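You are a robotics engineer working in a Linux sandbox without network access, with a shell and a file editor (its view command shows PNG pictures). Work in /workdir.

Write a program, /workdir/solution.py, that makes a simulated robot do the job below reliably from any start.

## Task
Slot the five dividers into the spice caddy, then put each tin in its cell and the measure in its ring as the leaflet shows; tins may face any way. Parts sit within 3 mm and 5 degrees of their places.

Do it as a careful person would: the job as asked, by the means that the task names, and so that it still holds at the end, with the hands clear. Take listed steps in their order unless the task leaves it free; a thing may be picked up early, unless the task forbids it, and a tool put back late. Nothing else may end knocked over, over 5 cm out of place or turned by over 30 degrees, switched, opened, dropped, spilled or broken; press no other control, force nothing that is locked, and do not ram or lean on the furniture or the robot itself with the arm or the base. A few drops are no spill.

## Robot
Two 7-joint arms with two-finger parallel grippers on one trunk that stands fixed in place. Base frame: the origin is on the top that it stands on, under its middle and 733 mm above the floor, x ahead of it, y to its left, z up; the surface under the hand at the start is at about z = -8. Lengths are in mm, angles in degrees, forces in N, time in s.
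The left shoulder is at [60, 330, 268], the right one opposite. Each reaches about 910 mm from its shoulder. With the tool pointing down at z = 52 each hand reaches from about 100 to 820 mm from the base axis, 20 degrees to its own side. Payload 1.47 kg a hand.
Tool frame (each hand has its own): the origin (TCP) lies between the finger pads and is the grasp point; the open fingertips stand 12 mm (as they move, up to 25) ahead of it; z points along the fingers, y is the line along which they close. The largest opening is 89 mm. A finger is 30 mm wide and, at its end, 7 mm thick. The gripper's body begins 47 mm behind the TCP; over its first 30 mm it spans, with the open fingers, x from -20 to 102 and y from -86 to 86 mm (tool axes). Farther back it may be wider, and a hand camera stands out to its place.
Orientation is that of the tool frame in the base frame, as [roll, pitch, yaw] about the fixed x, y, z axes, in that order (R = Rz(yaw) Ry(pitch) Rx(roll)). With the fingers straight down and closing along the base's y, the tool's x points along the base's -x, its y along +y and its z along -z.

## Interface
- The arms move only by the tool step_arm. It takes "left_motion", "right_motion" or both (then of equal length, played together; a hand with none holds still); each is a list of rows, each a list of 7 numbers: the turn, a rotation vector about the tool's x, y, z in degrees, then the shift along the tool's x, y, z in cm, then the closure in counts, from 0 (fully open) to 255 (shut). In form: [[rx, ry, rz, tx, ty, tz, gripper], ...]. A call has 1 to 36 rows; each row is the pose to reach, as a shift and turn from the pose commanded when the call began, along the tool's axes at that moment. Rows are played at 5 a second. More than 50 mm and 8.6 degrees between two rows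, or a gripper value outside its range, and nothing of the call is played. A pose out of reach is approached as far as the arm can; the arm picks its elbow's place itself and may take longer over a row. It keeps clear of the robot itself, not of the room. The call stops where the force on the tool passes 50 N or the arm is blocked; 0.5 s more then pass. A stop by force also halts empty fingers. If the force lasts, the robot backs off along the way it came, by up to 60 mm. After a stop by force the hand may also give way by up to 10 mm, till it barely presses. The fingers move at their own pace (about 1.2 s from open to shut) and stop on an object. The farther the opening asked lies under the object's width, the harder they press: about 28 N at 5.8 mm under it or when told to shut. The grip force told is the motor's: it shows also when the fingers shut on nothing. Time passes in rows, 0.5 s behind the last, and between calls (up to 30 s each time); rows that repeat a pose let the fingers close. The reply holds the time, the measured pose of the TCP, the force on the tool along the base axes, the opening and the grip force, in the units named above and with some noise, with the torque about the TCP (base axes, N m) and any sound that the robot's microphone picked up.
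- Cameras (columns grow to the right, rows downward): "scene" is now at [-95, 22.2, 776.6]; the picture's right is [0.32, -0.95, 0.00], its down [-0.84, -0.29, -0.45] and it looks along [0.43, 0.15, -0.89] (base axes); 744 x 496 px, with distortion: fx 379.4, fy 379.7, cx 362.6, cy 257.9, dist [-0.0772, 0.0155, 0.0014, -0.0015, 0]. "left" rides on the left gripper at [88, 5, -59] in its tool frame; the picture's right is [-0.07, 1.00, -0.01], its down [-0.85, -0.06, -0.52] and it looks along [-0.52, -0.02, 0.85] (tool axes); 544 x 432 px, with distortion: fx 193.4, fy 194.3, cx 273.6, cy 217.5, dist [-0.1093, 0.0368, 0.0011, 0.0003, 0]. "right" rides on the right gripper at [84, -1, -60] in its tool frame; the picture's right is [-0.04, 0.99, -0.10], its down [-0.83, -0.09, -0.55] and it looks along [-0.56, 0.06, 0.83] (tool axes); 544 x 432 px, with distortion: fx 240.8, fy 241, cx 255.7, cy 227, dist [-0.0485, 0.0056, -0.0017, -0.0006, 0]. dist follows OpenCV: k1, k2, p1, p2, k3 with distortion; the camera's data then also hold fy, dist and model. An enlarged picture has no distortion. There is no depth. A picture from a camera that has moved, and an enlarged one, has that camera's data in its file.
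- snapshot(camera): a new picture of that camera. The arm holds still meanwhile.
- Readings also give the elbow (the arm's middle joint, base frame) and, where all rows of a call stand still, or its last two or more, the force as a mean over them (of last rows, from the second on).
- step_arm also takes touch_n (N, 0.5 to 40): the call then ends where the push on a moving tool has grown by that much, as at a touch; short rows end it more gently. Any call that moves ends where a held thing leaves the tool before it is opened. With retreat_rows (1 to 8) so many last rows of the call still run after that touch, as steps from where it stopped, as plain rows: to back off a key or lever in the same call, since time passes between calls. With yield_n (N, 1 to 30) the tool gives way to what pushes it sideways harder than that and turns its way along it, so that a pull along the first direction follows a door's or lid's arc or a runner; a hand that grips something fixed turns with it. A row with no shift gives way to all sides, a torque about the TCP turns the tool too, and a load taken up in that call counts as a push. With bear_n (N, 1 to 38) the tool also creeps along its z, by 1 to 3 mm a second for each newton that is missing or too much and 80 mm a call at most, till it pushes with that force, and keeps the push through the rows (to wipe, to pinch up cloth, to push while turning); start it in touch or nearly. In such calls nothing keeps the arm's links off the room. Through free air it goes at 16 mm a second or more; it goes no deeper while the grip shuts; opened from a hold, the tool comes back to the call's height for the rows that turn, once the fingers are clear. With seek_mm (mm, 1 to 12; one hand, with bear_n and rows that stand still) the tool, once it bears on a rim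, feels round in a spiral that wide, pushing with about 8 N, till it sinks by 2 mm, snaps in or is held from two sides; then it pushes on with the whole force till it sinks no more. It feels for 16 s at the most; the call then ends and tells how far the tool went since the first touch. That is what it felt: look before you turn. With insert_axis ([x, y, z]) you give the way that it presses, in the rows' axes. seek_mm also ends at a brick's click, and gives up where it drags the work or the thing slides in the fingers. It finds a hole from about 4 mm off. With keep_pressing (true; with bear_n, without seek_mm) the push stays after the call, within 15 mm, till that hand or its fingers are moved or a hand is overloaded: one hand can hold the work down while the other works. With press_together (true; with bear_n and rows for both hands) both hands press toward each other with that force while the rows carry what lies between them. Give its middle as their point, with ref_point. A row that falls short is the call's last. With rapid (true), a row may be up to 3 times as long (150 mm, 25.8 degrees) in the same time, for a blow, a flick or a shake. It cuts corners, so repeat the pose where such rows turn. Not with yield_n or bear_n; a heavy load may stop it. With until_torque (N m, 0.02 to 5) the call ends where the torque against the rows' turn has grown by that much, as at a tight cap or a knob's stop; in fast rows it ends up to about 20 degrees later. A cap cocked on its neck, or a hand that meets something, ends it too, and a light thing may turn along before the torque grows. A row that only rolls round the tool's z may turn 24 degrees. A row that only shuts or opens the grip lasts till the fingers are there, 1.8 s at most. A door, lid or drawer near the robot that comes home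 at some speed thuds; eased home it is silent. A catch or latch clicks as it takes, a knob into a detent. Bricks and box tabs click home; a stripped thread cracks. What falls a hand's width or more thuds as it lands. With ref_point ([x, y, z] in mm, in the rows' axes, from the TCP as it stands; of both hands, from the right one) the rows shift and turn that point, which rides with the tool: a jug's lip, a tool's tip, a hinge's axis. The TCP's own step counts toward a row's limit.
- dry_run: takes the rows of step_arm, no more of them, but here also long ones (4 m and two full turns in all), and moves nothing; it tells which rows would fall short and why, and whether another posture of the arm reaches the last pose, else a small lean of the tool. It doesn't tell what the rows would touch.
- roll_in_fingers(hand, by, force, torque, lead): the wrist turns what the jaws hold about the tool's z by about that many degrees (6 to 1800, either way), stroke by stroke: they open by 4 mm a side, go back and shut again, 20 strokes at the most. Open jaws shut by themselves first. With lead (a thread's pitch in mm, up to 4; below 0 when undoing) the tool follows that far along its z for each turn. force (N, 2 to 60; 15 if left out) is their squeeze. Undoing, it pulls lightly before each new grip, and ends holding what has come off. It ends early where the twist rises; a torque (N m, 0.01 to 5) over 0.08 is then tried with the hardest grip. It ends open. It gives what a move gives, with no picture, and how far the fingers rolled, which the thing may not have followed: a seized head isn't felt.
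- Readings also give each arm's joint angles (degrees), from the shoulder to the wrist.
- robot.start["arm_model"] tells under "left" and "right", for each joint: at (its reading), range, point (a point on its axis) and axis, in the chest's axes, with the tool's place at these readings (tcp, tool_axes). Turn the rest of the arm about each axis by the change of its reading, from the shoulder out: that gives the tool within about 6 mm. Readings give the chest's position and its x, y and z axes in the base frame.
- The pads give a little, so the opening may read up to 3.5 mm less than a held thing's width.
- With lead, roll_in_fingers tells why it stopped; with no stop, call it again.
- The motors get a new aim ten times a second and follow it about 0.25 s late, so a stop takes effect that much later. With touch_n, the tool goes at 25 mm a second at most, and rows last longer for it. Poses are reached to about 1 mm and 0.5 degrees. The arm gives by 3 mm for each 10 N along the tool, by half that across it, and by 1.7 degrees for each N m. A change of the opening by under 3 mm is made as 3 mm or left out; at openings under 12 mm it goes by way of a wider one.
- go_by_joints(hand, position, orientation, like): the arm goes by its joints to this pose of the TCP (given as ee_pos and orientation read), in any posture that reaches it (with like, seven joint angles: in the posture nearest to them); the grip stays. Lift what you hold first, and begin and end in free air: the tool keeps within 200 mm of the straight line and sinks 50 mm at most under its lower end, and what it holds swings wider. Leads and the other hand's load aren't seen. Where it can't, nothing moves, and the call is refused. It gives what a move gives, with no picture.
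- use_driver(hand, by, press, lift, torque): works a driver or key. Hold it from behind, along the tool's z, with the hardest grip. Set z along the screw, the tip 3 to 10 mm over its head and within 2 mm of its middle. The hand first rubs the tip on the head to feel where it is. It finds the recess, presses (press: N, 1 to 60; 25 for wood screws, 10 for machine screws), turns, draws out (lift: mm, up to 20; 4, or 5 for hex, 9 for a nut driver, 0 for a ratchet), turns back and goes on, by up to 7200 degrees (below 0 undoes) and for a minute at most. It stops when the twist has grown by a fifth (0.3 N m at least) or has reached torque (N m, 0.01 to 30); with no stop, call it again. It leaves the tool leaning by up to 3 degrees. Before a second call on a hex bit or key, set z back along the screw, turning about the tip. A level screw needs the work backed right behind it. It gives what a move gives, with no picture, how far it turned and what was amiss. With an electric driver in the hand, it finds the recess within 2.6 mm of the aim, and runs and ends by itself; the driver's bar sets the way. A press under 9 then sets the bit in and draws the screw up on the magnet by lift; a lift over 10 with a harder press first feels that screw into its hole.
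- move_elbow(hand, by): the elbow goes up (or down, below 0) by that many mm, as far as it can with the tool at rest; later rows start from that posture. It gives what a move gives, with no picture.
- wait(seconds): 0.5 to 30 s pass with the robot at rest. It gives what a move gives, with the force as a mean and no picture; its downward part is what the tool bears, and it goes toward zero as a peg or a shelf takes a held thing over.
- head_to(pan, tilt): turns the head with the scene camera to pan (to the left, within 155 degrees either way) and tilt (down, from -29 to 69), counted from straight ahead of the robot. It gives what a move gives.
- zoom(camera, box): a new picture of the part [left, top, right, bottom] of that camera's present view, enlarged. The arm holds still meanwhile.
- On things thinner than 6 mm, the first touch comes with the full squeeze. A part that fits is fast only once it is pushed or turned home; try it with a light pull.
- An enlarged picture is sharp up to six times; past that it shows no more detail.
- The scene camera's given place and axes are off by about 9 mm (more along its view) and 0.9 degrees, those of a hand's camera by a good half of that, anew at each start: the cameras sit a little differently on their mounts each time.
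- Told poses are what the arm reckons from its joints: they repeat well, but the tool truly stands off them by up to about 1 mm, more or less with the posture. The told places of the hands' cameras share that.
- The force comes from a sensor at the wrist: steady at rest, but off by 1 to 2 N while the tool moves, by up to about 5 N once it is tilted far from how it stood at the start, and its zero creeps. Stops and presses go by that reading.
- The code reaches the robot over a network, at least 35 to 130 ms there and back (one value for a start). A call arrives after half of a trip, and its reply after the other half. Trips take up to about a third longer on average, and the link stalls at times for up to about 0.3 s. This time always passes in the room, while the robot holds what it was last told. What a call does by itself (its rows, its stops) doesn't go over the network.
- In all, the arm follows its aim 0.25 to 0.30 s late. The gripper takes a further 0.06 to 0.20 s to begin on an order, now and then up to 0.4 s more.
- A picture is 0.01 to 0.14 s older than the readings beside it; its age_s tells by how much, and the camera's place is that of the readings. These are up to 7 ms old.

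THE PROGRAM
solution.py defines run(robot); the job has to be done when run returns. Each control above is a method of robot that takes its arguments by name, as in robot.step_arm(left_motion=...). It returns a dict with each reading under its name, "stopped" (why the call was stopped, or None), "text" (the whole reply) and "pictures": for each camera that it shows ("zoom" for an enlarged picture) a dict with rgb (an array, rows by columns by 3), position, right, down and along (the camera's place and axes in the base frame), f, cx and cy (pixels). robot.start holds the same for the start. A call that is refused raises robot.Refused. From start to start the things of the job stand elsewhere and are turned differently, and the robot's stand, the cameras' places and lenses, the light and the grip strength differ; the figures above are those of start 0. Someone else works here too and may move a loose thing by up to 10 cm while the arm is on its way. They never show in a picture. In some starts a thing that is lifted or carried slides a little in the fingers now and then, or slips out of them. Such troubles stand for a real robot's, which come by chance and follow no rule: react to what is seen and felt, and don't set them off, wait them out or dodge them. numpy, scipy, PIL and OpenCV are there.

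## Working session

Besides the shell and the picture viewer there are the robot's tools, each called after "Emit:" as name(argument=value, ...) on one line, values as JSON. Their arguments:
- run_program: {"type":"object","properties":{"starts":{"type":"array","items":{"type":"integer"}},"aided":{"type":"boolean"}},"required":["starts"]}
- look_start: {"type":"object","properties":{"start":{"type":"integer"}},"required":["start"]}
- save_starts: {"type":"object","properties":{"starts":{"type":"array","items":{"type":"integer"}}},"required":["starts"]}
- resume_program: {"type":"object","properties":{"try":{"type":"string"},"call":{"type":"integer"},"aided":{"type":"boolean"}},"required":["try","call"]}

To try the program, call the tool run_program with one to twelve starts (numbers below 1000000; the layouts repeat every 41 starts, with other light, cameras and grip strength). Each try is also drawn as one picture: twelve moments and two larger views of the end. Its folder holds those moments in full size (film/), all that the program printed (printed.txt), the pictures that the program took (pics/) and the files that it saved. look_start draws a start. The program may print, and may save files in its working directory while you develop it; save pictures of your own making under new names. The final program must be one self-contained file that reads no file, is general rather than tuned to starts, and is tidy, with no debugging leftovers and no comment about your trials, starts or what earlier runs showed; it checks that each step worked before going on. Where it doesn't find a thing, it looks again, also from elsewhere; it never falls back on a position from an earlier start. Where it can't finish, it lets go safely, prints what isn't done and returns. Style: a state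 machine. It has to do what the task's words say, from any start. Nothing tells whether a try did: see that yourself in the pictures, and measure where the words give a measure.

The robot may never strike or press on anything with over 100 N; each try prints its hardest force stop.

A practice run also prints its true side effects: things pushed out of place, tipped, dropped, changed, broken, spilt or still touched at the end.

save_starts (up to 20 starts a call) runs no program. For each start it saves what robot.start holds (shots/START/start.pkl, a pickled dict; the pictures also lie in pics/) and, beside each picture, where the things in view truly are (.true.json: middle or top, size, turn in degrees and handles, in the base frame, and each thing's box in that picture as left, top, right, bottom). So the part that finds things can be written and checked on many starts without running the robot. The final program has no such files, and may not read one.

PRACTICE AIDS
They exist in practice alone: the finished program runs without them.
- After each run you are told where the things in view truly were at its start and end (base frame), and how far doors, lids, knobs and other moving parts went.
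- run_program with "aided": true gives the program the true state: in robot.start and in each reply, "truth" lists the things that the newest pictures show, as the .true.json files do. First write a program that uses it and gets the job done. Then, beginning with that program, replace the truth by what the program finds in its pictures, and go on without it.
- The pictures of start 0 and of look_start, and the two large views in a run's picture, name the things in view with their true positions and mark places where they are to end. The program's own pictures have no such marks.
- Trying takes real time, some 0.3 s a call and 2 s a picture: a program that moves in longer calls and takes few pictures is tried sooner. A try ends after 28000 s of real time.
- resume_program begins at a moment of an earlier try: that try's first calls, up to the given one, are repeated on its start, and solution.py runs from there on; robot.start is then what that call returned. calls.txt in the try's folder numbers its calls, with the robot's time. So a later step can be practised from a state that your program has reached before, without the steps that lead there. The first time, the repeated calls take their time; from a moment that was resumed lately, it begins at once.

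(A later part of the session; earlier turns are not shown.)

```bash
cd /workdir && cat src/70_looking.py
```

```text
# ---------------------------------------------------------------- keeping track of things

MOUNT_SPREAD = 5, 5, 5, 0.6, 0.6, 0.6
WOOD = np.array([200.0, 165.0, 100.0])
SCAN_REACH = 370.0
KINDS = LongDivider, ShortDivider, Tin, Measure


def plausible(room, part):
    """Whether a part can rest where it seems to, and is not a picture or a piece of the caddy."""
    points, caddy = part.surface(), room.caddy
    x, y, _ = room.leaflet.local(part.middle)
    if abs(x) < Leaflet.HALF and y > 0 or not -7 < points[:, 2].min() - room.table < 45:
        return False
    if apart(room.nearest_arm(part.middle).kinematics.shoulder, part.middle) < 75:
        return False
    if isinstance(part, Divider):
        return part.lies or not caddy.covers(part.middle, 3) or caddy.covers(part.middle, -14)
    if apart(part.place, caddy.world(Caddy.RING)) < 20 and part.place[2] < caddy.place[2] + 3:
        return False
    return not 30 < part.lean < 60 or caddy.covers(part.middle, 20)


def feel_floor(room, arm):
    """The height of the empty caddy's floor as the shut fingers feel it, or None if it is out of their reach."""
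    floor, boxes = room.caddy.world(-Caddy.DEPTH * UP), hand_boxes(0)
    outward = arm.outward(floor)
    poses = np.array([make_pose(floor - back * heading(outward), outward + twist, tilt)
                      for tilt, twist, back in itertools.product((0, 12, -12, 24), (0, 60, -60), (0, 50, -50))])
    poses[:, 2] += floor[2] - lowest(poses, boxes)
    poses = poses[room.usable(arm, poses, boxes) & (clearance(poses, boxes, room.caddy.surface()) > 10)]
    arm.grip(0)
    if not len(poses) or not room.travel_to_any(arm, hover(room, poses, boxes)):
        return None
    above = arm.aim
    lead = above[2] - lowest(above, boxes)
    touched = arm.feel_down(floor[2] + lead, 6)
    log("floor", arm.pose, touched and touched - lead - floor[2], arm.force)  #dbg
    arm.move(above)
    return None if touched is None or touched > floor[2] + lead + 6 else touched - lead


def places_to_search(room):
    """Groups of points on the work top: first both sides of the caddy, then next to parts of which some are lacking."""
    def around(*offsets):
        return [room.caddy.place + room.leaflet.axes @ [x, y, 0] for x, y in offsets]

    yield sorted(around((-340, -10), (340, -10)), key=lambda place: -place[1])
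    fellows = [part.middle for kind in filter(room.lacks, KINDS) for part in room.loose(kind)] or [room.caddy.place]
    others = around((-340, 170), (340, 170), (-360, -240), (360, -240), (0, -90), (-650, 0), (650, 0))
    yield from ([place] for place in sorted(others, key=lambda place: apart(place, np.mean(fellows, 0))))


def scan(room, middle, turn):
    """Looks at the work top round a point from three sides, and takes stock there."""
    arm, ground = room.nearest_arm(middle), at_height(middle, room.table)
    points = Patch(ground + 40 * UP, 260, 40).points
    arm.grip(WIDEST)
    views = [room.watch(arm, ground + 380 * UP + 130 * heading(arm.outward(middle) + turn + side), points)
             for side in (-120, 0, 120)]
    return take_stock(room, list(filter(None, views)), ground) if any(views) else []


def look_closely(room, arm, part, sides):
    """Enlarged pictures of a part, from above it and that far to its side."""
    arm.grip(WIDEST)
    sideways = heading(90 + (part.yaw if isinstance(part, Divider) else arm.outward(part.middle)))
    views = [room.watch(arm, part.middle + 200 * UP + side * sideways, part.surroundings(), 4) for side in sides]
    return list(filter(None, views))


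def is_new(room, part):
    return plausible(room, part) and not any(part.overlaps(other) for other in room.parts + room.seated())


def take_stock(room, views, ground):
    """Replaces what is known of the parts round a point. Returns the fits that the pictures leave in doubt."""
    def in_sight(part):
        points = (part.core()[:, None] + 20 * spokes(8)).reshape(-1, 3)
        counts = np.sum([view.sample(points)[1] for view in views], 0)
        return counts.all() and counts.mean() > min(1.5, len(views) - 0.5) and apart(part.middle, ground) < SCAN_REACH

    gone = [part for part in room.parts if in_sight(part) and not room.confirm(part, views)]
    room.parts, doubts = room.without(gone).parts, [(part, 0.6) for part in gone]
    for kind, guesses in ((Tin, standing_guesses), (Measure, standing_guesses), (Divider, divider_guesses),
                          (Tin, lying_guesses), (Measure, lying_guesses),
                          (LongDivider, flat_guesses), (ShortDivider, flat_guesses)):
        guesses = guesses(kind, views, ground, SCAN_REACH, room.caddy.scale) if room.lacks(kind) else []
        for ways in itertools.islice((ways for ways in guesses if is_new(room, ways[0])), 40):
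            part, share = max((room.locate(way, views) for way in likeliest(ways, views)), key=lambda fit: fit[1])
            if share > 0.5: log("   found", part.name, part.middle, part.lean, share, is_new(room, part))  #dbg
            if share > 0.72 and in_sight(part) and not part.lies and is_new(room, part):
                room.parts.append(part)
            else:
                doubts.append((part, share))
    log("scanned", ground, len(views), [len(room.loose(kind)) for kind in KINDS])  #dbg
    return doubts


def settle(room, doubts):
    """Takes a closer look at the best of the doubtful fits, as long as parts of their kind are lacking."""
    doubts = (part for part, share in sorted(doubts, key=lambda fit: -fit[1])
              if share > 0.45 and room.lacks(type(part)) and is_new(room, part))
    for doubt in itertools.islice(doubts, 6):
        part, share = room.locate(doubt, look_closely(room, room.nearest_arm(doubt.middle), doubt, (-60, 60)))
        log("   second look", part.name, part.middle, part.lean, share, is_new(room, part))  #dbg
        if share > 0.68 and is_new(room, part):
            room.parts.append(part)


def fit_caddy(room, view, hiding, guess=None):
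    """Fits the caddy to a picture in which some things hide parts of it. Returns whether it fits."""
    view = view.without(hiding + room.seated(Cylinder))
    caddy, share = (guess or room.caddy).fitted([view], [8, 8, 1, 0, 0, 3], (8, 4, 2, 1.5))
    log("   caddy", room.caddy.local(caddy.place), wrap(caddy.yaw - room.caddy.yaw), share, caddy.sides_borne_out(view))  #dbg
    if share > 0.55 and min(caddy.sides_borne_out(view)) >= 8:
        room.move_caddy(caddy)
    return room.caddy is caddy


def examine(room, arm, seat, yaw):
    """The tin or the measure that stands in a seat, as seen from right above it, or None."""
    room.overlook(arm, seat.part(room.caddy).place, yaw, 200)
    if not fit_caddy(room, room.look(arm, room.caddy.corners(25)), [seat.part(room.caddy)]):
        raise Trouble("the caddy is not where it was")
    placed = seat.part(room.caddy)
    seen, share = room.locate(placed, [arm.look(placed.surroundings())])
    seen.colour = seat.colour
    log("   CHECK", seat.name, (seen.place - placed.place) @ room.caddy.axes, seen.lean, share, arm.drift)  #dbg
    return seen if share > 0.5 and abs(seen.place - placed.place)[2] < 8 else None


def relocate_caddy(room, arm):
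    """Looks for the caddy from high above, as it may have been moved."""
    former = room.caddy
    for turn in (0, 60, -60):
        room.overlook(arm, former.place, arm.outward(former.place) + turn, 330)
        hiding = [arm.carried()] if arm.load else []
        view = room.look(arm, former.corners(110))
        if fit_caddy(room, view, hiding):
            return
        guess = find_caddy([view.without(hiding)], former.place, 320, former.scale)
        guess.axes = turn_by(UP * (former.yaw + wrap(guess.yaw - former.yaw, 180)))
        log("   caddy sought", guess.place, guess.yaw)  #dbg
        if fit_caddy(room, view, hiding, guess):
            return
    raise Trouble("the caddy is not to be found")
```

```bash
cd /workdir && cat src/80_job.py
```

```text
# ---------------------------------------------------------------- the state machine

PATIENCE, DETOURS = 5, 10


class Job:
    """Each state is a method that does one step, checks it and returns the next state."""

    def __init__(self, robot):
        self.robot, self.room = robot, Room(robot)
        self.transfer = self.origin = None
        self.clues = []
        self.setbacks = self.detours = self.inspections = 0

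    def run(self):
        state = self.stand_ready
        while state:
            state = _enter(self, state)  #dbg
            try:
                state = state()
            except (Trouble, self.robot.Refused) as trouble:
                log("TROUBLE", trouble)  #dbg
                state = self.after_setback(trouble)
        left = [seat.name for seat in self.room.empty_seats()] if self.room.seats else ["everything"]
        print("Not done: " + ", ".join(left) if left else "The caddy is complete.")

    def after_setback(self, trouble):
        self.setbacks += 1
        if self.setbacks <= PATIENCE:
            return self.recover if self.room.seats else self.find_work
        print(f"Giving up: {trouble}.")
        if self.setbacks > PATIENCE + 2 or self.room.working is None:
            return None
        return self.put_back if self.room.working.load else self.finish

    def stand_ready(self):
        for arm in self.room.arms:
            arm.follow([at_height(arm.aim, SURVEY_HEIGHT)])
            pose = self.room.parking_pose(arm)
            if not arm.swing(pose, arm.kinematics.solve([pose])[0][0]):
                arm.move(pose)
            self.room.stay(arm)
        return self.find_work

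    def find_work(self):
        room, views = self.room, []
        for places in (((510, 330), (570, 60), (360, -30)), ((700, 250), (450, -150), (400, 650))):
            for arm in room.arms:
                arm.grip(WIDEST)
                for x, y in places:
                    place = np.array([x, y * np.sign(arm.kinematics.shoulder[1]), SURVEY_HEIGHT + 70])
                    if room.travel_to_any(arm, [arm.camera_pose(place, arm.outward(place) / 2, 22)]):
                        views.append(room.look(arm))
            middle = np.array([480.0, 0, 0])
            caddy = find_caddy(views, at_height(middle, find_table(views, middle) + 24), (450, 600))
            caddy, share = caddy.fitted(views, [20, 20, 20, 0, 0, 5, 4], (16, 10, 6))
            log("caddy", caddy.place, caddy.yaw, caddy.scale, share)  #dbg
            leaflet = find_leaflet(views, caddy, caddy.place[2] - Caddy.HEIGHT)
            if share > 0.2 and leaflet:
                room.caddy = caddy
                room.leaflet, _ = leaflet.fitted(list(filter(leaflet.faces, views)), [20, 20, 5, 0, 0, 5], (16, 10, 6))
                return self.calibrate
        raise Trouble("the caddy or its leaflet is not to be seen")

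    def calibrate(self):
        """Measures the caddy from all round and feels its floor, which also tells how each camera sits."""
        room = self.room
        for arm in room.arms[::-1]:
            caddy, views = room.caddy, []
            outward = arm.outward(caddy.place)
            arm.grip(WIDEST)
            for twist, tilt, height in ((-115, 25, 200), (-60, 0, 190), (0, 35, 330), (0, 5, 180),
                                        (60, 35, 220), (115, 5, 200)):
                yaw = outward + twist
                place = caddy.place + height * UP + 3 * (30 - tilt) * heading(yaw)
                ways = sorted(itertools.product((0, 50, 100, 170, -60, -120), (0, 40, 80, 140, 200)), key=norm)
                if room.travel_to_any(arm, [arm.camera_pose(place - back * heading(outward) + rise * UP, yaw, tilt)
                                            for back, rise in ways]):
                    views.append(room.look(arm, caddy.corners(15)))
            for side in (110, -110):
                views.append(room.watch(arm, caddy.place + 330 * UP + 230 * heading(outward + side), caddy.corners(15)))
            views = list(filter(None, views))
            caddy, share = caddy.fitted(views, [20, 20, 20, 0, 0, 5, 6, *MOUNT_SPREAD], (16, 10, 5, 2.5, 1.5))
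            log("rough", arm.side, len(views), caddy.place, caddy.yaw, caddy.scale * 100, share, views[0].mount)  #dbg
            if len(views) < 4 or share < 0.85:
                raise Trouble("the caddy could not be measured")
            room.caddy = caddy = with_ring_placed(caddy, views)
            floor = feel_floor(room, arm)
            if floor is not None:
                caddy = caddy.put(at_height(caddy.place, floor + Caddy.DEPTH * caddy.scale), caddy.axes)
                room.caddy, share = caddy.fitted(views, [5, 5, 0, 0, 0, 1, 2, *MOUNT_SPREAD], (4, 2.5, 1.5))
            log("calibrated", arm.side, len(views), room.caddy.place, room.caddy.yaw, room.caddy.scale * 100, share, views[0].mount)  #dbg
            wood = Patch(caddy.world(-Caddy.DEPTH * UP), 40, 10).points
            arm.mount = views[0].mount
            arm.tint = np.median([view.sample(wood)[0] for view in views], (0, 1, 2)) / WOOD
            log("tint", arm.tint)  #dbg
        return self.read_leaflet

    def read_leaflet(self):
        room = self.room
        panel = room.leaflet.sheet((135, 50), (85, 65), 10)
        for offset, arm in itertools.product(([0, -190, 230], [-90, -260, 180], [60, -220, 330]), room.arms):
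            arm.grip(WIDEST)
            view = room.watch(arm, panel.middle + room.leaflet.axes @ offset, panel.points, 4)
            colours = read_plan(view, room.leaflet) if view else None
            if colours is not None:
                room.seats = list_seats(colours)
                return self.search
        raise Trouble("the leaflet can't be read")

    def search(self):
        """Looks over the work top, twice if need be, till no part is missing."""
        room = self.room
        for turn in (0, 60):
            for places in itertools.chain([self.clues], places_to_search(room)):
                settle(room, [doubt for place in places for doubt in scan(room, place, turn + 40 * self.setbacks)])
                if not any(map(room.lacks, KINDS)):
                    return self.identify
        return self.identify

    def identify(self):
        """Takes a close look at the lid of each standing tin that has not had one."""
        room = self.room
        tins = [tin for tin in room.unidentified() if not tin.lies]
        arm = room.nearest_arm(np.mean([tin.place for tin in tins] or [room.caddy.place], 0))
        while tins:
            tin = min(tins, key=lambda other: apart(other.place, arm.pose))
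            tins.remove(tin)
            for rise, other in itertools.product((125, 220), sorted(room.arms, key=lambda other: other is not arm)):
                if tin.colour is None:
                    other.grip(WIDEST)
                    view = room.watch(other, tin.place + rise * UP, tin.lid(), 4)
                    tin.colour = tin.lid_colour(view) if view else None
                    log("   lid", tin.middle, tin.colour)  #dbg
        return self.choose

    def choose(self):
        seats = self.room.empty_seats()
        if not seats:
            return self.inspect if self.inspections < 3 else self.finish
        transfer = next(filter(None, plans(self.room)), None)
        if transfer is None or self.detours > DETOURS:
            raise Trouble(f"no part can be brought to the place of {seats[0].name}")
        log("PLAN", transfer.part.name, getattr(transfer.goal, "name", "spot"), transfer.arm.side, transfer.cost, transfer.final, transfer.pick, transfer.place)  #dbg
        self.transfer = transfer
        return self.approach

    def approach(self):
        """Takes a close look at the part, to see that it is still there and just how it stands."""
        room, arm, expected = self.room, self.transfer.arm, self.transfer.part
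        views = look_closely(room, arm, expected, [0]) if isinstance(expected, Divider) or expected.lean > 4 else []
        slotted = isinstance(expected, Divider) and not expected.lies and room.caddy.covers(expected.middle)
        if slotted:
            relocate_caddy(room, arm)
        arm.grip(self.transfer.hold.opening)
        if not room.travel_to_any(arm, [hover(room, self.transfer.pick, arm.boxes(), rise) for rise in (70, 20)], SNUG - 1):
            raise Trouble(f"the hand can't get above the {expected.name}")
        views.append(room.look(arm, expected.surroundings()))
        part, share = (expected, 1.0) if slotted else room.locate(expected, views)
        log("   close", expected.local(part.place), part.lean, share)  #dbg
        if share < 0.55 or apart(part.middle, expected.middle) > 10:
            room.parts.remove(expected)
            raise Trouble(f"the {part.name} is not where it was")
        for neighbour in room.without([expected]).loose(Divider):
            if apart(neighbour.middle, part.middle) < 60:
                room.confirm(neighbour, views)
        room.parts[room.parts.index(expected)] = part
        if isinstance(self.transfer.goal, Transfer):
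            transfer = plan_handover(room, part, [arm])
        else:
            transfer = plan_transfer(room, part, {self.transfer.goal: 0}, [arm], final=self.transfer.final)
        if transfer is None:
            self.detours += 1
            return self.choose
        self.transfer = transfer
        return self.grasp

    def grasp(self):
        room, (_, arm, part, hold, pick, *_) = self.room, self.transfer
        above = hover(room, pick, loaded_boxes(hold.opening, hold))
        if np.abs(arm.unwound(above) - arm.aim)[3:].max() > 20:
            room.travel(arm, above)
        near = pick + (above - pick) * min(1, 30 / (above - pick)[2])
        room.failed_grips.append(pick)
        arm.move(near)
        arm.follow([pick], 5, touch_n=TOUCH)
        if norm(arm.pose - pick) > (4 if part.lies else 2.5):
            raise Trouble(f"the fingers met something on their way round the {part.name}")
        if arm.stopped and part.lies:
            arm.move(shifted(arm.pose, UP))
        arm.grip(0)
        log("   grip", arm.opening, part.WIDTH * part.scale, arm.pose - pick, arm.force)  #dbg
        if not arm.has(hold):
            arm.grip(hold.opening)
            raise Trouble(f"the fingers missed the {part.name}")
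        arm.load, room.failed_grips = hold, []
        if not isinstance(self.transfer.goal, Transfer):
            self.origin = None if room.caddy.covers(part.middle) else part
        room.parts.remove(part)
        room.footings += room.footing(part)
        arm.move(near, pace=12)
        arm.move(above)
        return self.carry

    def hand_over(self):
        """Holds a divider out to the other hand, which takes it by its faces. The hand that is left empty withdraws."""
        room, giver, onward = self.room, self.transfer.arm, self.transfer.goal
        taker = onward.arm
        room.travel(giver, self.transfer.place)
        room.stay(giver)
        taker.grip(RECEIVING)
        with suppress(Trouble):
            room.travel(taker, drawn_back(onward.pick, STAND_OFF))
            taker.look()  #dbg
            if taker.follow([onward.pick], 5, touch_n=TOUCH):
                taker.grip(0)
        log("   handover", taker.opening, giver.opening, taker.force, giver.force, taker.pose - onward.pick)  #dbg
        if taker.has(onward.hold):
            self.transfer, taker.load, giver.load = onward, onward.hold, None
        keeper, empty = self.transfer.arm, room.other(self.transfer.arm)
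        empty.grip(RECEIVING + 8)
        empty.follow([drawn_back(empty.aim, STAND_OFF)], 15)
        taker.look()  #dbg
        room.stay(keeper)
        with suppress(Trouble):
            room.park(empty)
        room.working = keeper
        if keeper is giver:
            raise Trouble(f"the {taker.side} hand did not get hold of the {onward.part.name}")
        return self.carry

    def carry(self):
        """Takes the part over the caddy, and looks how it sits in the fingers and where the caddy stands."""
        if isinstance(self.transfer.goal, Transfer):
            return self.hand_over
        room, arm, part, place = self.room, self.transfer.arm, self.transfer.part, self.aim_at_goal()
        if isinstance(part, Cylinder):
            room.overlook(arm, place[:3], place[3], 200)
            view = room.look(arm, arm.carried().surroundings(12))
            before = arm.carried()  #dbg
            carried, share = arm.carried().located_in_hand(view)
            log("   in hand", before.local(carried.place), Rotation.from_matrix(before.axes.T @ carried.axes).as_rotvec(degrees=True), share, arm.opening, arm.force)  #dbg
            if share > 0.4:
                arm.note_load(carried)
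        elif not room.travel_to_any(arm, [hover(room, shifted(place, ahead * heading(place[3])), arm.boxes())
                                          for ahead in (-12, 0)], TIGHT):
            raise Trouble(f"the {part.name} can't be taken over the caddy")
        if not arm.has(arm.load):
            raise Trouble(f"the {part.name} has slipped out of the fingers")
        if not fit_caddy(room, room.look(arm), [arm.carried()]):
            relocate_caddy(room, arm)
        room.travel(arm, hover(room, self.aim_at_goal(), arm.boxes()))
        return self.slot_in if isinstance(part, Divider) else self.lower

    def aim_at_goal(self):
        """Works out anew where the tool has to stand for the held part to be in its place."""
        room, arm = self.room, self.transfer.arm
        placed = self.transfer.goal.part(room.caddy)
        _, place = best_grip(room, arm, placed, arm.load, room.low_things(placed.place), TIGHT)
        if place is None:
            raise Trouble(f"the {placed.name} can't be set down as it is held")
        self.transfer = self.transfer._replace(place=shifted(place, -turn_by(place[3] * UP) @ arm.drift))
        return self.transfer.place

    def slot_in(self):
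        """Dips the divider's near end into its slot, slides it up to the wall and lets the far end in."""
        arm = self.transfer.arm
        seated = self.transfer.goal.part(self.room.caddy).spun_like(arm.carried())

        def pose(ahead, near, far):
            """With the divider's lower corners that much ahead of their places, and that high over the rim."""
            pitch = (far - near) / (2 * seated.HALF * seated.scale)
            rise = Caddy.DEPTH * seated.scale + (near + far) / 2
            change = np.array([ahead + seated.HEIGHT * pitch, 0, rise, 0, np.degrees(pitch), 0, 0])
            return seated.nudged(change).tool_poses(arm.load, [0])[0]

        arm.move(pose(-2, 14, 28))
        arm.tare()
        arm.follow([pose(-2, -6, 10)], 2, touch_n=PUSH)
        log("   dip", not arm.stopped, (arm.force @ axes_of(arm.pose)).round(1), arm.moment @ axes_of(arm.pose))  #dbg
        for radius in (2, 3):
            if arm.caught():
                arm.jiggle(pose(-1 - radius, -6, 10), radius)
                log("   dip jiggled", not arm.stopped, (arm.force @ axes_of(arm.pose)).round(1), arm.moment @ axes_of(arm.pose))  #dbg
        for ahead in () if arm.caught() else (0.5, 2, 3.5, 5):
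            arm.follow([pose(ahead, -6, 8)], 1.5, touch_n=PUSH)
            log("   slide", ahead, not arm.stopped, (arm.force @ axes_of(arm.pose)).round(1), arm.moment @ axes_of(arm.pose))  #dbg
            if arm.force @ seated.axes[:, 0] < -0.7:
                arm.follow([pose(ahead, -6, -6)], 1, touch_n=PUSH)
                return self.set_down
        raise Trouble(f"the {seated.name} did not find its slot")

    def lower(self):
        arm, place = self.transfer.arm, self.transfer.place
        arm.move(shifted(place, (Caddy.DEPTH + 8) * UP))
        arm.tare()
        arm.follow([shifted(place, 3 * UP)], 3, touch_n=TOUCH)
        return self.set_down

    def set_down(self):
        _, arm, part, _, _, goal, place, _ = self.transfer
        stands = arm.ease_down(place[2]) if isinstance(part, Tin) or isinstance(goal, Spot) else arm.work_down(place[2])
        if not stands or not arm.has(arm.load):
            raise Trouble(f"the {part.name} did not go down into its place")
        log("   down", arm.pose - place)  #dbg
        arm.let_go()
        return self.press if isinstance(part, Divider) else self.check

    def press(self):
        """Presses the divider home with shut fingers, which also tells how high it stands."""
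        room, arm, place = self.room, self.transfer.arm, self.transfer.place
        placed = self.transfer.goal.part(room.caddy)
        height = place[2] + placed.place[2] - lowest(place, hand_boxes(0))
        arm.move(at_height(arm.aim, height + 10), pace=12)
        arm.grip(0)
        touched = arm.feel_down(height, 6)
        log("   pressed", touched and touched - height, arm.force)  #dbg
        arm.move(hover(room, arm.aim, arm.boxes()))
        arm.look()  #dbg
        return self.note(placed, touched is not None and abs(touched - height) < 2.5)

    def check(self):
        """Looks how the part stands in its seat. What it is off by goes to correct the arm's aim."""
        room, (_, arm, part, _, _, goal, place, final) = self.room, self.transfer
        arm.move(hover(room, arm.aim, arm.boxes()), pace=20)
        if not final:
            return self.note(goal.part(room.caddy), False)
        seen = examine(room, arm, goal, place[3])
        if seen is None:
            raise Trouble(f"the {part.name} is not to be seen in its place")
        miss = at_height(seen.place - goal.part(room.caddy).place, 0)
        if norm(miss) < 4:
            arm.drift += 0.5 * miss @ turn_by(place[3] * UP)
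        return self.note(seen, norm(miss) < min(1.8 + 0.2 * self.detours, 2.4))

    def inspect(self):
        """Looks once more at every tin and at the measure, as later work may have moved them."""
        room, arm = self.room, self.room.nearest_arm(self.room.caddy.place)
        arm.grip(WIDEST)
        for seat in room.seats:
            if issubclass(seat.kind, Cylinder):
                seen = examine(room, arm, seat, arm.outward(room.caddy.place))
                seat.filled = seen is not None and apart(seen.place, seat.part(room.caddy).place) < 2.4
                if seen is not None and not seat.filled:
                    room.parts.append(seen)
        self.inspections += 1
        return self.choose if room.empty_seats() else self.finish

    def note(self, placed, exact):
        """Counts the seat as filled, or the part as one that is still to be moved."""
        if exact and self.transfer.final:
            self.transfer.goal.filled = True
            self.setbacks = self.detours = 0
        else:
            self.room.parts.append(self.transfer.part.put(placed.place, placed.axes))
            self.detours += 1
        return self.identify

    def recover(self):
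        """Draws the hand up and finds the caddy again."""
        room = self.room
        arm, former = room.working, room.caddy
        self.clues = [arm.pose[:3]]
        arm.look()  #dbg
        arm.follow([hover(room, arm.aim, arm.boxes(), 0)], 15)
        if arm.load and not arm.has(arm.load):
            arm.load = None
        relocate_caddy(room, arm)
        if arm.load:
            again = apart(former.place, room.caddy.place) > 8 or isinstance(arm.load, Cylinder) and self.setbacks % 2
            return self.carry if again else self.put_back
        return self.search

    def put_back(self):
        """Stands the part where it was taken from, or else in a free place."""
        room, arm = self.room, self.transfer.arm
        ends = [goal.part(room.caddy) for goal in room.free_places(self.transfer.part)]
        if isinstance(self.origin, type(arm.load)) and self.origin.lean < 4:
            ends.insert(0, self.origin)
        for placed in ends + [self.transfer.part]:
            _, pose = best_grip(room, arm, placed, arm.load, room.low_things(placed.place), TIGHT)
            if pose is not None and room.get_to(arm, hover(room, pose, arm.boxes())):
                arm.tare()
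                if isinstance(placed, Cylinder) or placed.lies:
                    arm.feel_down(pose[2] + 3, 12, PUSH)
                else:
                    arm.follow([shifted(pose, 18 * UP)], 5, touch_n=TOUCH)
                    if not arm.work_down(pose[2], 2, 3) and self.setbacks <= PATIENCE:
                        raise Trouble(f"the {placed.name} does not go back into its clips")
                log("   put back", arm.pose - pose, bool(arm.stopped))  #dbg
                arm.let_go()
                arm.move(hover(room, arm.aim, arm.boxes()), pace=15)
                return self.note(placed, False) if self.setbacks <= PATIENCE else self.finish
        raise Trouble(f"there is no place to put the {arm.load.name} down")

    def finish(self):
        self.room.park(self.room.working)


def run(robot):
    Job(robot).run()
```

```bash
cd /workdir && cat dev/build.py dev/harness.py dev/lib.py dev/ed.py dev/sum.sh dev/l.sh dev/v.py; ls; ls runs* -d 2>/dev/null | head; nproc; free -g
```

```text
# build.py [final] [run:call] [extra.py ...]
import glob,sys,pickle,base64
s=''.join(open(f).read() for f in sorted(glob.glob('/workdir/src/*.py')))
if 'final' in sys.argv: s=''.join(l for l in s.splitlines(True) if '#dbg' not in l).rstrip()+'\n'
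else:
    blob=None
    for a in sys.argv[1:]:
        if ':' in a:
            run,call=a.split(':'); f=open(f'/workdir/runs/{run}/states.pkl','rb')
            while True:
                try: n,name,b=pickle.load(f)
                except EOFError: break
                if n==int(call) and blob is None: blob=(n,name,base64.b85encode(b).decode()); print('resume at',n,name,len(b))
            assert blob
        else: s+=open(a).read()
    s+=f'\n_RESUME={blob!r}\n'+open('/workdir/dev/harness.py').read()
compile(s,'solution.py','exec')
open('/workdir/solution.py','w').write(s); print(len(s.splitlines()),'lines')


# ---- development harness
import pickle as _pickle, os as _os, sys as _sys, traceback as _tb, io as _io, zlib as _zlib, base64 as _b64
np.set_printoptions(precision=2, suppress=True, linewidth=220)
_LOG = open("log.txt", "w", buffering=1); _N = [0, 0.0]; _ST = open("states.pkl", "wb"); _print = print
def log(*a):
    _print(f"[{_N[0]} {_N[1]:.0f}s]", *[round(float(x), 2) if isinstance(x, (float, np.floating)) else x for x in a], file=_LOG)
def print(*a): log("PRINT", *a); _print(" ".join(map(str, a))[:110])
class _P(_pickle.Pickler):
    def persistent_id(s, o):
        if isinstance(o, type) and globals().get(o.__name__) is o: return ("c", o.__name__)
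        if isinstance(o, _Recorder): return ("r", 0)
        if isinstance(o, np.ndarray) and o.dtype == np.float32 and o.size > 1e5: return ("z", o.shape)
class _U(_pickle.Unpickler):
    def persistent_load(s, p): return globals()[p[1]] if p[0] == "c" else s.robot if p[0] == "r" else np.zeros(p[1], np.float32)
def _enter(job, state):
    global _RESUME
    if _RESUME:
        u = _U(_io.BytesIO(_zlib.decompress(_b64.b85decode(_RESUME[2])))); u.robot = job.robot; old = u.load()
        for new, o in zip([job.room] + job.room.arms, [old["room"]] + old["room"].arms): o.__dict__ = {**new.__dict__, **o.__dict__}
        job.__dict__.update(old); _N[0] = _RESUME[0]; state = getattr(job, _RESUME[1]); _RESUME = None
        open("first.txt", "w").write(str(_N[0]))
    b = _io.BytesIO(); _P(b).dump(job.__dict__); _pickle.dump((_N[0], state.__name__, _zlib.compress(b.getvalue())), _ST); _ST.flush()
    log(state.__name__, __import__("resource").getrusage(0).ru_maxrss // 1024 if state.__name__ in ("calibrate", "search", "identify", "finish") else "")
    return state
class _Recorder:
    def __init__(s, robot):
        s._r = robot; s.start = robot.start; s.Refused = robot.Refused; s._f = open("rec.pkl", "wb"); s._dump("start", {}, robot.start)
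    def _dump(s, name, kw, r):
        if isinstance(r, dict):
            r = dict(r); r["pictures"] = {k: {a: (b if a != "rgb" else 0) for a, b in p.items()} for k, p in r.get("pictures", {}).items()}
        _pickle.dump((name, kw, r), s._f); s._f.flush()
    def __getattr__(s, name):
        f = getattr(s._r, name)
        def call(**kw):
            try: r = f(**kw)
            except s.Refused as e:
                s._dump(name, kw, str(e)); log("REFUSED", name, e); raise
            _N[0] += 1; _N[1] = r.get("t", _N[1]); s._dump(name, kw, r); s.last = r
            for k in r:
                if "sound" in k or "hear" in k: log("  SOUND", k, r[k])
            return r
        return call
_run = run
def run(robot):
    t0 = _os.times()
    try:
        if _RESUME:
            job = Job.__new__(Job); job.robot = _Recorder(robot)
            try: job.__init__(job.robot)
            except Exception: job.room = Room.__new__(Room); job.room.arms = []
            job.run()
        else: _run(_Recorder(robot))
    except Exception:
        log(_tb.format_exc()); _print("CRASH", _tb.format_exc()[-300:])
    t1 = _os.times(); log("real", t1.elapsed - t0.elapsed, "cpu", t1.user - t0.user)
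import sys,glob,json,pickle,os,time
sys.path.insert(0,'/workdir/dev')
from mont import mont
from PIL import Image
for _f in sorted(glob.glob('/workdir/src/*.py')): exec(compile(open(_f).read(),_f,'exec'))
np.set_printoptions(precision=2,suppress=True,linewidth=200)
def log(*a): print(*a)
def loadpic(f):
    d=json.load(open(f[:-4]+'.json')); d['rgb']=np.array(Image.open(f).convert('RGB')); return d
def show(ims,n=3,f='/tmp/m.png'):
    o=[]
    for i in ims:
        i=np.asarray(i)
        if i.ndim==2: i=np.dstack([(i-i.min())/(np.ptp(i.astype(float))+1e-9)*255]*3) if i.dtype!=bool else np.dstack([i*255]*3)
        o.append(np.clip(i,0,255).astype('u1'))
    Image.fromarray(mont(o,n)).save(f)
def draw(view,pts,im=None,col=(255,0,0),sc=1,r=0):
    if im is None:
        im=cv2.resize(view.rgb*(0.6+0.4*view.free[...,None]),None,fx=sc,fy=sc,interpolation=cv2.INTER_CUBIC).clip(0,255).astype('u1')
    for p in view.project(np.reshape(pts,(-1,3))):
        p=(p+.5)*sc-.5
        if np.abs(p).max()<1e4: cv2.circle(im,(int(round(p[0])),int(round(p[1]))),r,col,-1)
    return im
def label(im,t,pos=(3,14),col=(255,0,0),s=.5):
    im=np.ascontiguousarray(np.clip(im,0,255).astype('u1')); cv2.putText(im,str(t),(int(pos[0]),int(pos[1])),0,s,col,1); return im
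def record(run):
    """list of (name,kw,reply) with rgb file names filled in"""
    run=run if '/' in run else '/workdir/runs/'+run
    f=open(run+'/rec.pkl','rb'); R=[]
    while True:
        try: R.append(pickle.load(f))
        except EOFError: break
    files=sorted(glob.glob(run+'/pics/*.png'),key=lambda x:int(os.path.basename(x).split('_')[0]))
    by={}
    for x in files: by.setdefault(os.path.basename(x)[:-4].split('_')[1],[]).append(x)
    need={}
    for n,kw,r in R:
        if isinstance(r,dict):
            for k,p in r['pictures'].items(): need.setdefault(k,[]).append(p)
    for k in need:
        if len(need[k])!=len(by.get(k,[])): print('pic count',k,len(need[k]),len(by.get(k,[])))
        for p,x in zip(need[k][::-1],by.get(k,[])[::-1]): p['file']=x
    return R
def full(r):
    r=dict(r); r['pictures']={k:dict(p,rgb=np.array(Image.open(p['file']).convert('RGB'))) for k,p in r['pictures'].items()}
    return r
def truth(s):
    th={}
    for k in (s%41,s%41+41):
      for c in ['scene','left','right']:
        f=f'/workdir/shots/{k}/pics/000_{c}.true.json'
        if os.path.exists(f):
            for t in json.load(open(f))['things']:
                if not any(u['name']==t['name'] and apart(u['centre'],t['centre'])<5 for u in th.values()): th[len(th)]=t
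    return list(th.values())
class Fake:
    class Refused(Exception): pass
def views_of(run,mounts=None):
    """arms and the hand views of a recorded run; each view has .side .pose .call .opening"""
    R=record(run); r=Fake(); r.start=full(R[0][2]); V=[]; f=f'/workdir/runs/{run}/first.txt'; n=int(open(f).read()) if os.path.exists(f) else 0
    arms={a.side:a for a in state(run,n,r).room.arms} if n else {s:Arm(r,s) for s in('left','right')}
    for name,kw,rep in R[1:]:
        if not isinstance(rep,dict): continue
        n+=1
        for s,a in arms.items():
            if s+'_ee_pos' in rep: a.read(rep)
        if name in('snapshot','zoom') and kw['camera'] in arms:
            a=arms[kw['camera']]; V.append(Lazy(a,rep,n,name))
    return arms,V
class Lazy:
    def __init__(s,a,rep,n,name): s.arm=a; s.side=a.side; s.pose=a.pose.copy(); s.opening=a.opening; s.rep=rep; s.call=n; s.name=name
    def __call__(s):
        a=s.arm; p=list(full(s.rep)['pictures'].values())[0]; a.pose,a.opening=s.pose,s.opening
        a.robot.snapshot=lambda camera:{'pictures':{camera:p}}
        v=a.look(); v.call=s.call; v.side=s.side; v.pose=s.pose; return v
def true_caddy(s):
    t=[t for t in truth(s) if t['name'].startswith('bamboo')][0]; k=t['size'][0]/300
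    return at_height(t['centre']-20*k*heading(t['yaw']),t['foot_top_z'][1]),t['yaw'],k,t['foot_top_z'][0]
S7=[1,3,4,8,10,13,16,22,28,29,30,37]
import re
def calibrated(run,key='calibrated'):
    arms,L=views_of(run); cad={}
    for l in open(f'/workdir/runs/{run}/log.txt'):
        if '] '+key in l:
            side=l.split()[3]; n=[float(x) for x in re.findall(r'-?\d+\.?\d*',l.split(side)[1])]
            arms[side].mount=np.array(n[-6:]); cad[side]=Caddy(n[1:4],turn_by(UP*n[4]),n[5]/100)
    return arms,{l.call:l for l in L},cad
def grid(im,n):
    im=im.copy(); im[::n,::4]=(0,0,255); im[::4,::n]=(0,0,255); return im
def ray(v,px):
    K=np.array([[v.focal[0],0,v.centre[0]],[0,v.focal[1],v.centre[1]],[0,0,1]])
    u=cv2.undistortPoints(np.array([[px]],float),K,v.distortion)[0,0]; return unit(v.axes@np.r_[u,1])
def tri(*a):
    A=np.zeros((3,3));b=np.zeros(3)
    for v,px in a: d=ray(v,px); M=np.eye(3)-np.outer(d,d); A+=M; b+=M@v.place
    return np.linalg.solve(A,b)
NAMES='caraway cayenne cinnamon fennel garlic juniper nigella oregano paprika poppy sumac turmeric'.split()
def true_room(s):
    r=Fake(); r.start=pickle.load(open(f'/workdir/shots/{s}/start.pkl','rb')); room=Room(r)
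    p,yaw,k,tz=true_caddy(s); room.caddy=Caddy(p,turn_by(UP*yaw),k)
    f=f'/workdir/dev/leaf{s}.pkl'
    if not os.path.exists(f):
        V=[View(r.start['pictures']['scene'])]+[a.lens for a in room.arms]
        L=find_leaflet(V,room.caddy,tz); pickle.dump(L and (L.place,L.axes),open(f,'wb'))
    L=pickle.load(open(f,'rb')); room.leaflet=L and Leaflet(*L,1.0); sg=1 if tz>-90 else -1
    if not L or abs(wrap(room.leaflet.yaw+90*sg))>16: room.leaflet=Leaflet(at_height(p+[190*sg,0,0],tz),turn_by(-90*sg*UP),1.0)
    for t in truth(s):
        kind=Tin if t['name'].endswith(' tin') else LongDivider if 'long' in t['name'] else ShortDivider if 'short' in t['name'] else Measure if 'measure' in t['name'] else None
        if kind:
            ax=turn_by(UP*t['yaw'])@turn_by([0,t['tilt'],0]); q=kind(t['centre']+ax[:,2]*kind.HEIGHT*k/2,ax,k); q.true=t['name']; room.parts.append(q)
    room.seats=list_seats(NAMES)
    return room

import io,zlib
class _U(pickle.Unpickler):
    def persistent_load(s,p): return globals()[p[1]] if p[0]=='c' else s.robot if p[0]=='r' else np.zeros(p[1],np.float32)
def states(run):
    f=open(f'/workdir/runs/{run}/states.pkl','rb'); S=[]
    while True:
        try: S.append(pickle.load(f))
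        except EOFError: return S
def state(run,call,robot=None):
    """the job as it was when it last entered a state at or before that call"""
    n,name,b=[s for s in states(run) if s[0]<=call][-1]
    u=_U(io.BytesIO(zlib.decompress(b))); u.robot=robot or Fake(); job=Job.__new__(Job); job.__dict__.update(u.load()); job.entered=(n,name); return job
_VC={}
def view_at(run,call):
    """job and calibrated view of the picture taken at that call"""
    if run not in _VC: _VC[run]={l.call:l for l in views_of(run)[1]}
    l=_VC[run][call]; job=state(run,call-1); arm=[a for a in job.room.arms if a.side==l.side][0]; l.arm=arm
    return job,arm,l()
def outline_on(v,things,sc=1,cols=((255,0,0),(0,255,0),(0,80,255))):
    im=None
    for t,c in zip(things,itertools.cycle(cols)):
        p,_,_,sh=map(np.concatenate,zip(*t.outline(t.local(v.place)))); im=draw(v,t.world(p[sh]),im,c,sc,1)
    return im
Transfer.__new__.__defaults__=(True,)

def replay(run,end,quiet=True):
    global log
    view_at(run,end); V=[view_at(run,c) for c in [c for c in _VC[run] if c<=end][-3:]]; job,arm,_=V[0]; V=[v[2] for v in V]
    l=[x for x in open(f'/workdir/runs/{run}/log.txt') if x.startswith(f'[{end} ') and 'scanned' in x][0]
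    g=np.array([float(x) for x in l.split('[')[2].split(']')[0].split()])
    log=lambda *a: print(*[round(float(x),2) if isinstance(x,float) else x for x in a]) if a[0]=='scanned' or not quiet else None
    return job,arm,V,g
def scan_ends(run): return [int(x[1:].split()[0]) for x in open(f'/workdir/runs/{run}/log.txt') if 'scanned' in x]
"""helpers for editing the sources"""
import re,glob
def _file(key): return glob.glob(f'/workdir/src/{key}*.py')[0]
def sub(key,a,b):
    f=_file(key); s=open(f).read(); assert s.count(a)==1,(s.count(a),a); open(f,'w').write(s.replace(a,b))
def redef(key,name,text,nth=0):
    """replace def/class `name` (with its body) by text"""
    f=_file(key); L=open(f).read().split('\n')
    i=[k for k,l in enumerate(L) if re.match(rf'\s*(def|class) {name}\b',l)][nth]
    ind=len(L[i])-len(L[i].lstrip()); j=i+1
    while j<len(L) and (not L[j].strip() or len(L[j])-len(L[j].lstrip())>ind): j+=1
    while not L[j-1].strip(): j-=1
    if text.strip(): L[i:j]=text.strip('\n').split('\n')
    else: del L[i-1:j+(ind==0)]
    open(f,'w').write('\n'.join(L))
#!/bin/bash
# sum.sh 021 : what was unusual in each run
for d in /workdir/runs/$1*; do r=$(basename $d); echo "== $r $(tail -1 $d/log.txt | cut -c1-60)"; /workdir/dev/l.sh $r "TROUBLE|REFUSED|NO ROUTE|put back|POSTURE|FELL|swing stopped|left the tool|PLAN.*False|jiggled|sought|Traceback|SOUND" ${2:-120} | head -${3:-14}; done
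#!/bin/bash
# l.sh run pattern [width] [from] [to]
grep -E "$2" /workdir/runs/$1/log.txt | sed -E 's/ +/ /g; s/\[ /[/g; s/ \]/]/g; s/np\.int64//g; s/^\[([0-9]+) [0-9]+s\]/\1/; s/True/T/g; s/False/F/g; s/([0-9]{2}\.[0-9])[0-9]/\1/g; s/\b0\.([0-9])/.\1/g' | awk -v a=${4:-0} -v b=${5:-99999} '$1+0>=a && $1+0<=b' | cut -c1-${3:-150}
# python3 dev/v.py ncols scale run:call,call,... ...
exec(open('/workdir/dev/lib.py').read())
n=int(sys.argv[1]); sc=float(sys.argv[2]); ims=[]
for a in sys.argv[3:]:
    run,calls=a.split(':'); arms,L=views_of(run)
    for c in calls.split(','):
        lo,hi=(list(map(int,c.split('-')))*2)[:2]
        for l in L:
            if lo<=l.call<=hi:
                v=l(); im=cv2.resize(v.rgb,None,fx=sc,fy=sc,interpolation=cv2.INTER_AREA if sc<1 else cv2.INTER_CUBIC); ims.append(label(im,f'{run[4:]} {l.call}'))
show(ims,n)
dev
pics
runs
shots
solution.py
src
start0
runs
2
               total        used        free      shared  buff/cache   available
Mem:               3           0           3           0           0           3
Swap:              0           0           0
```

```bash
cd /workdir && python3 dev/build.py
```

```text
2359 lines
```

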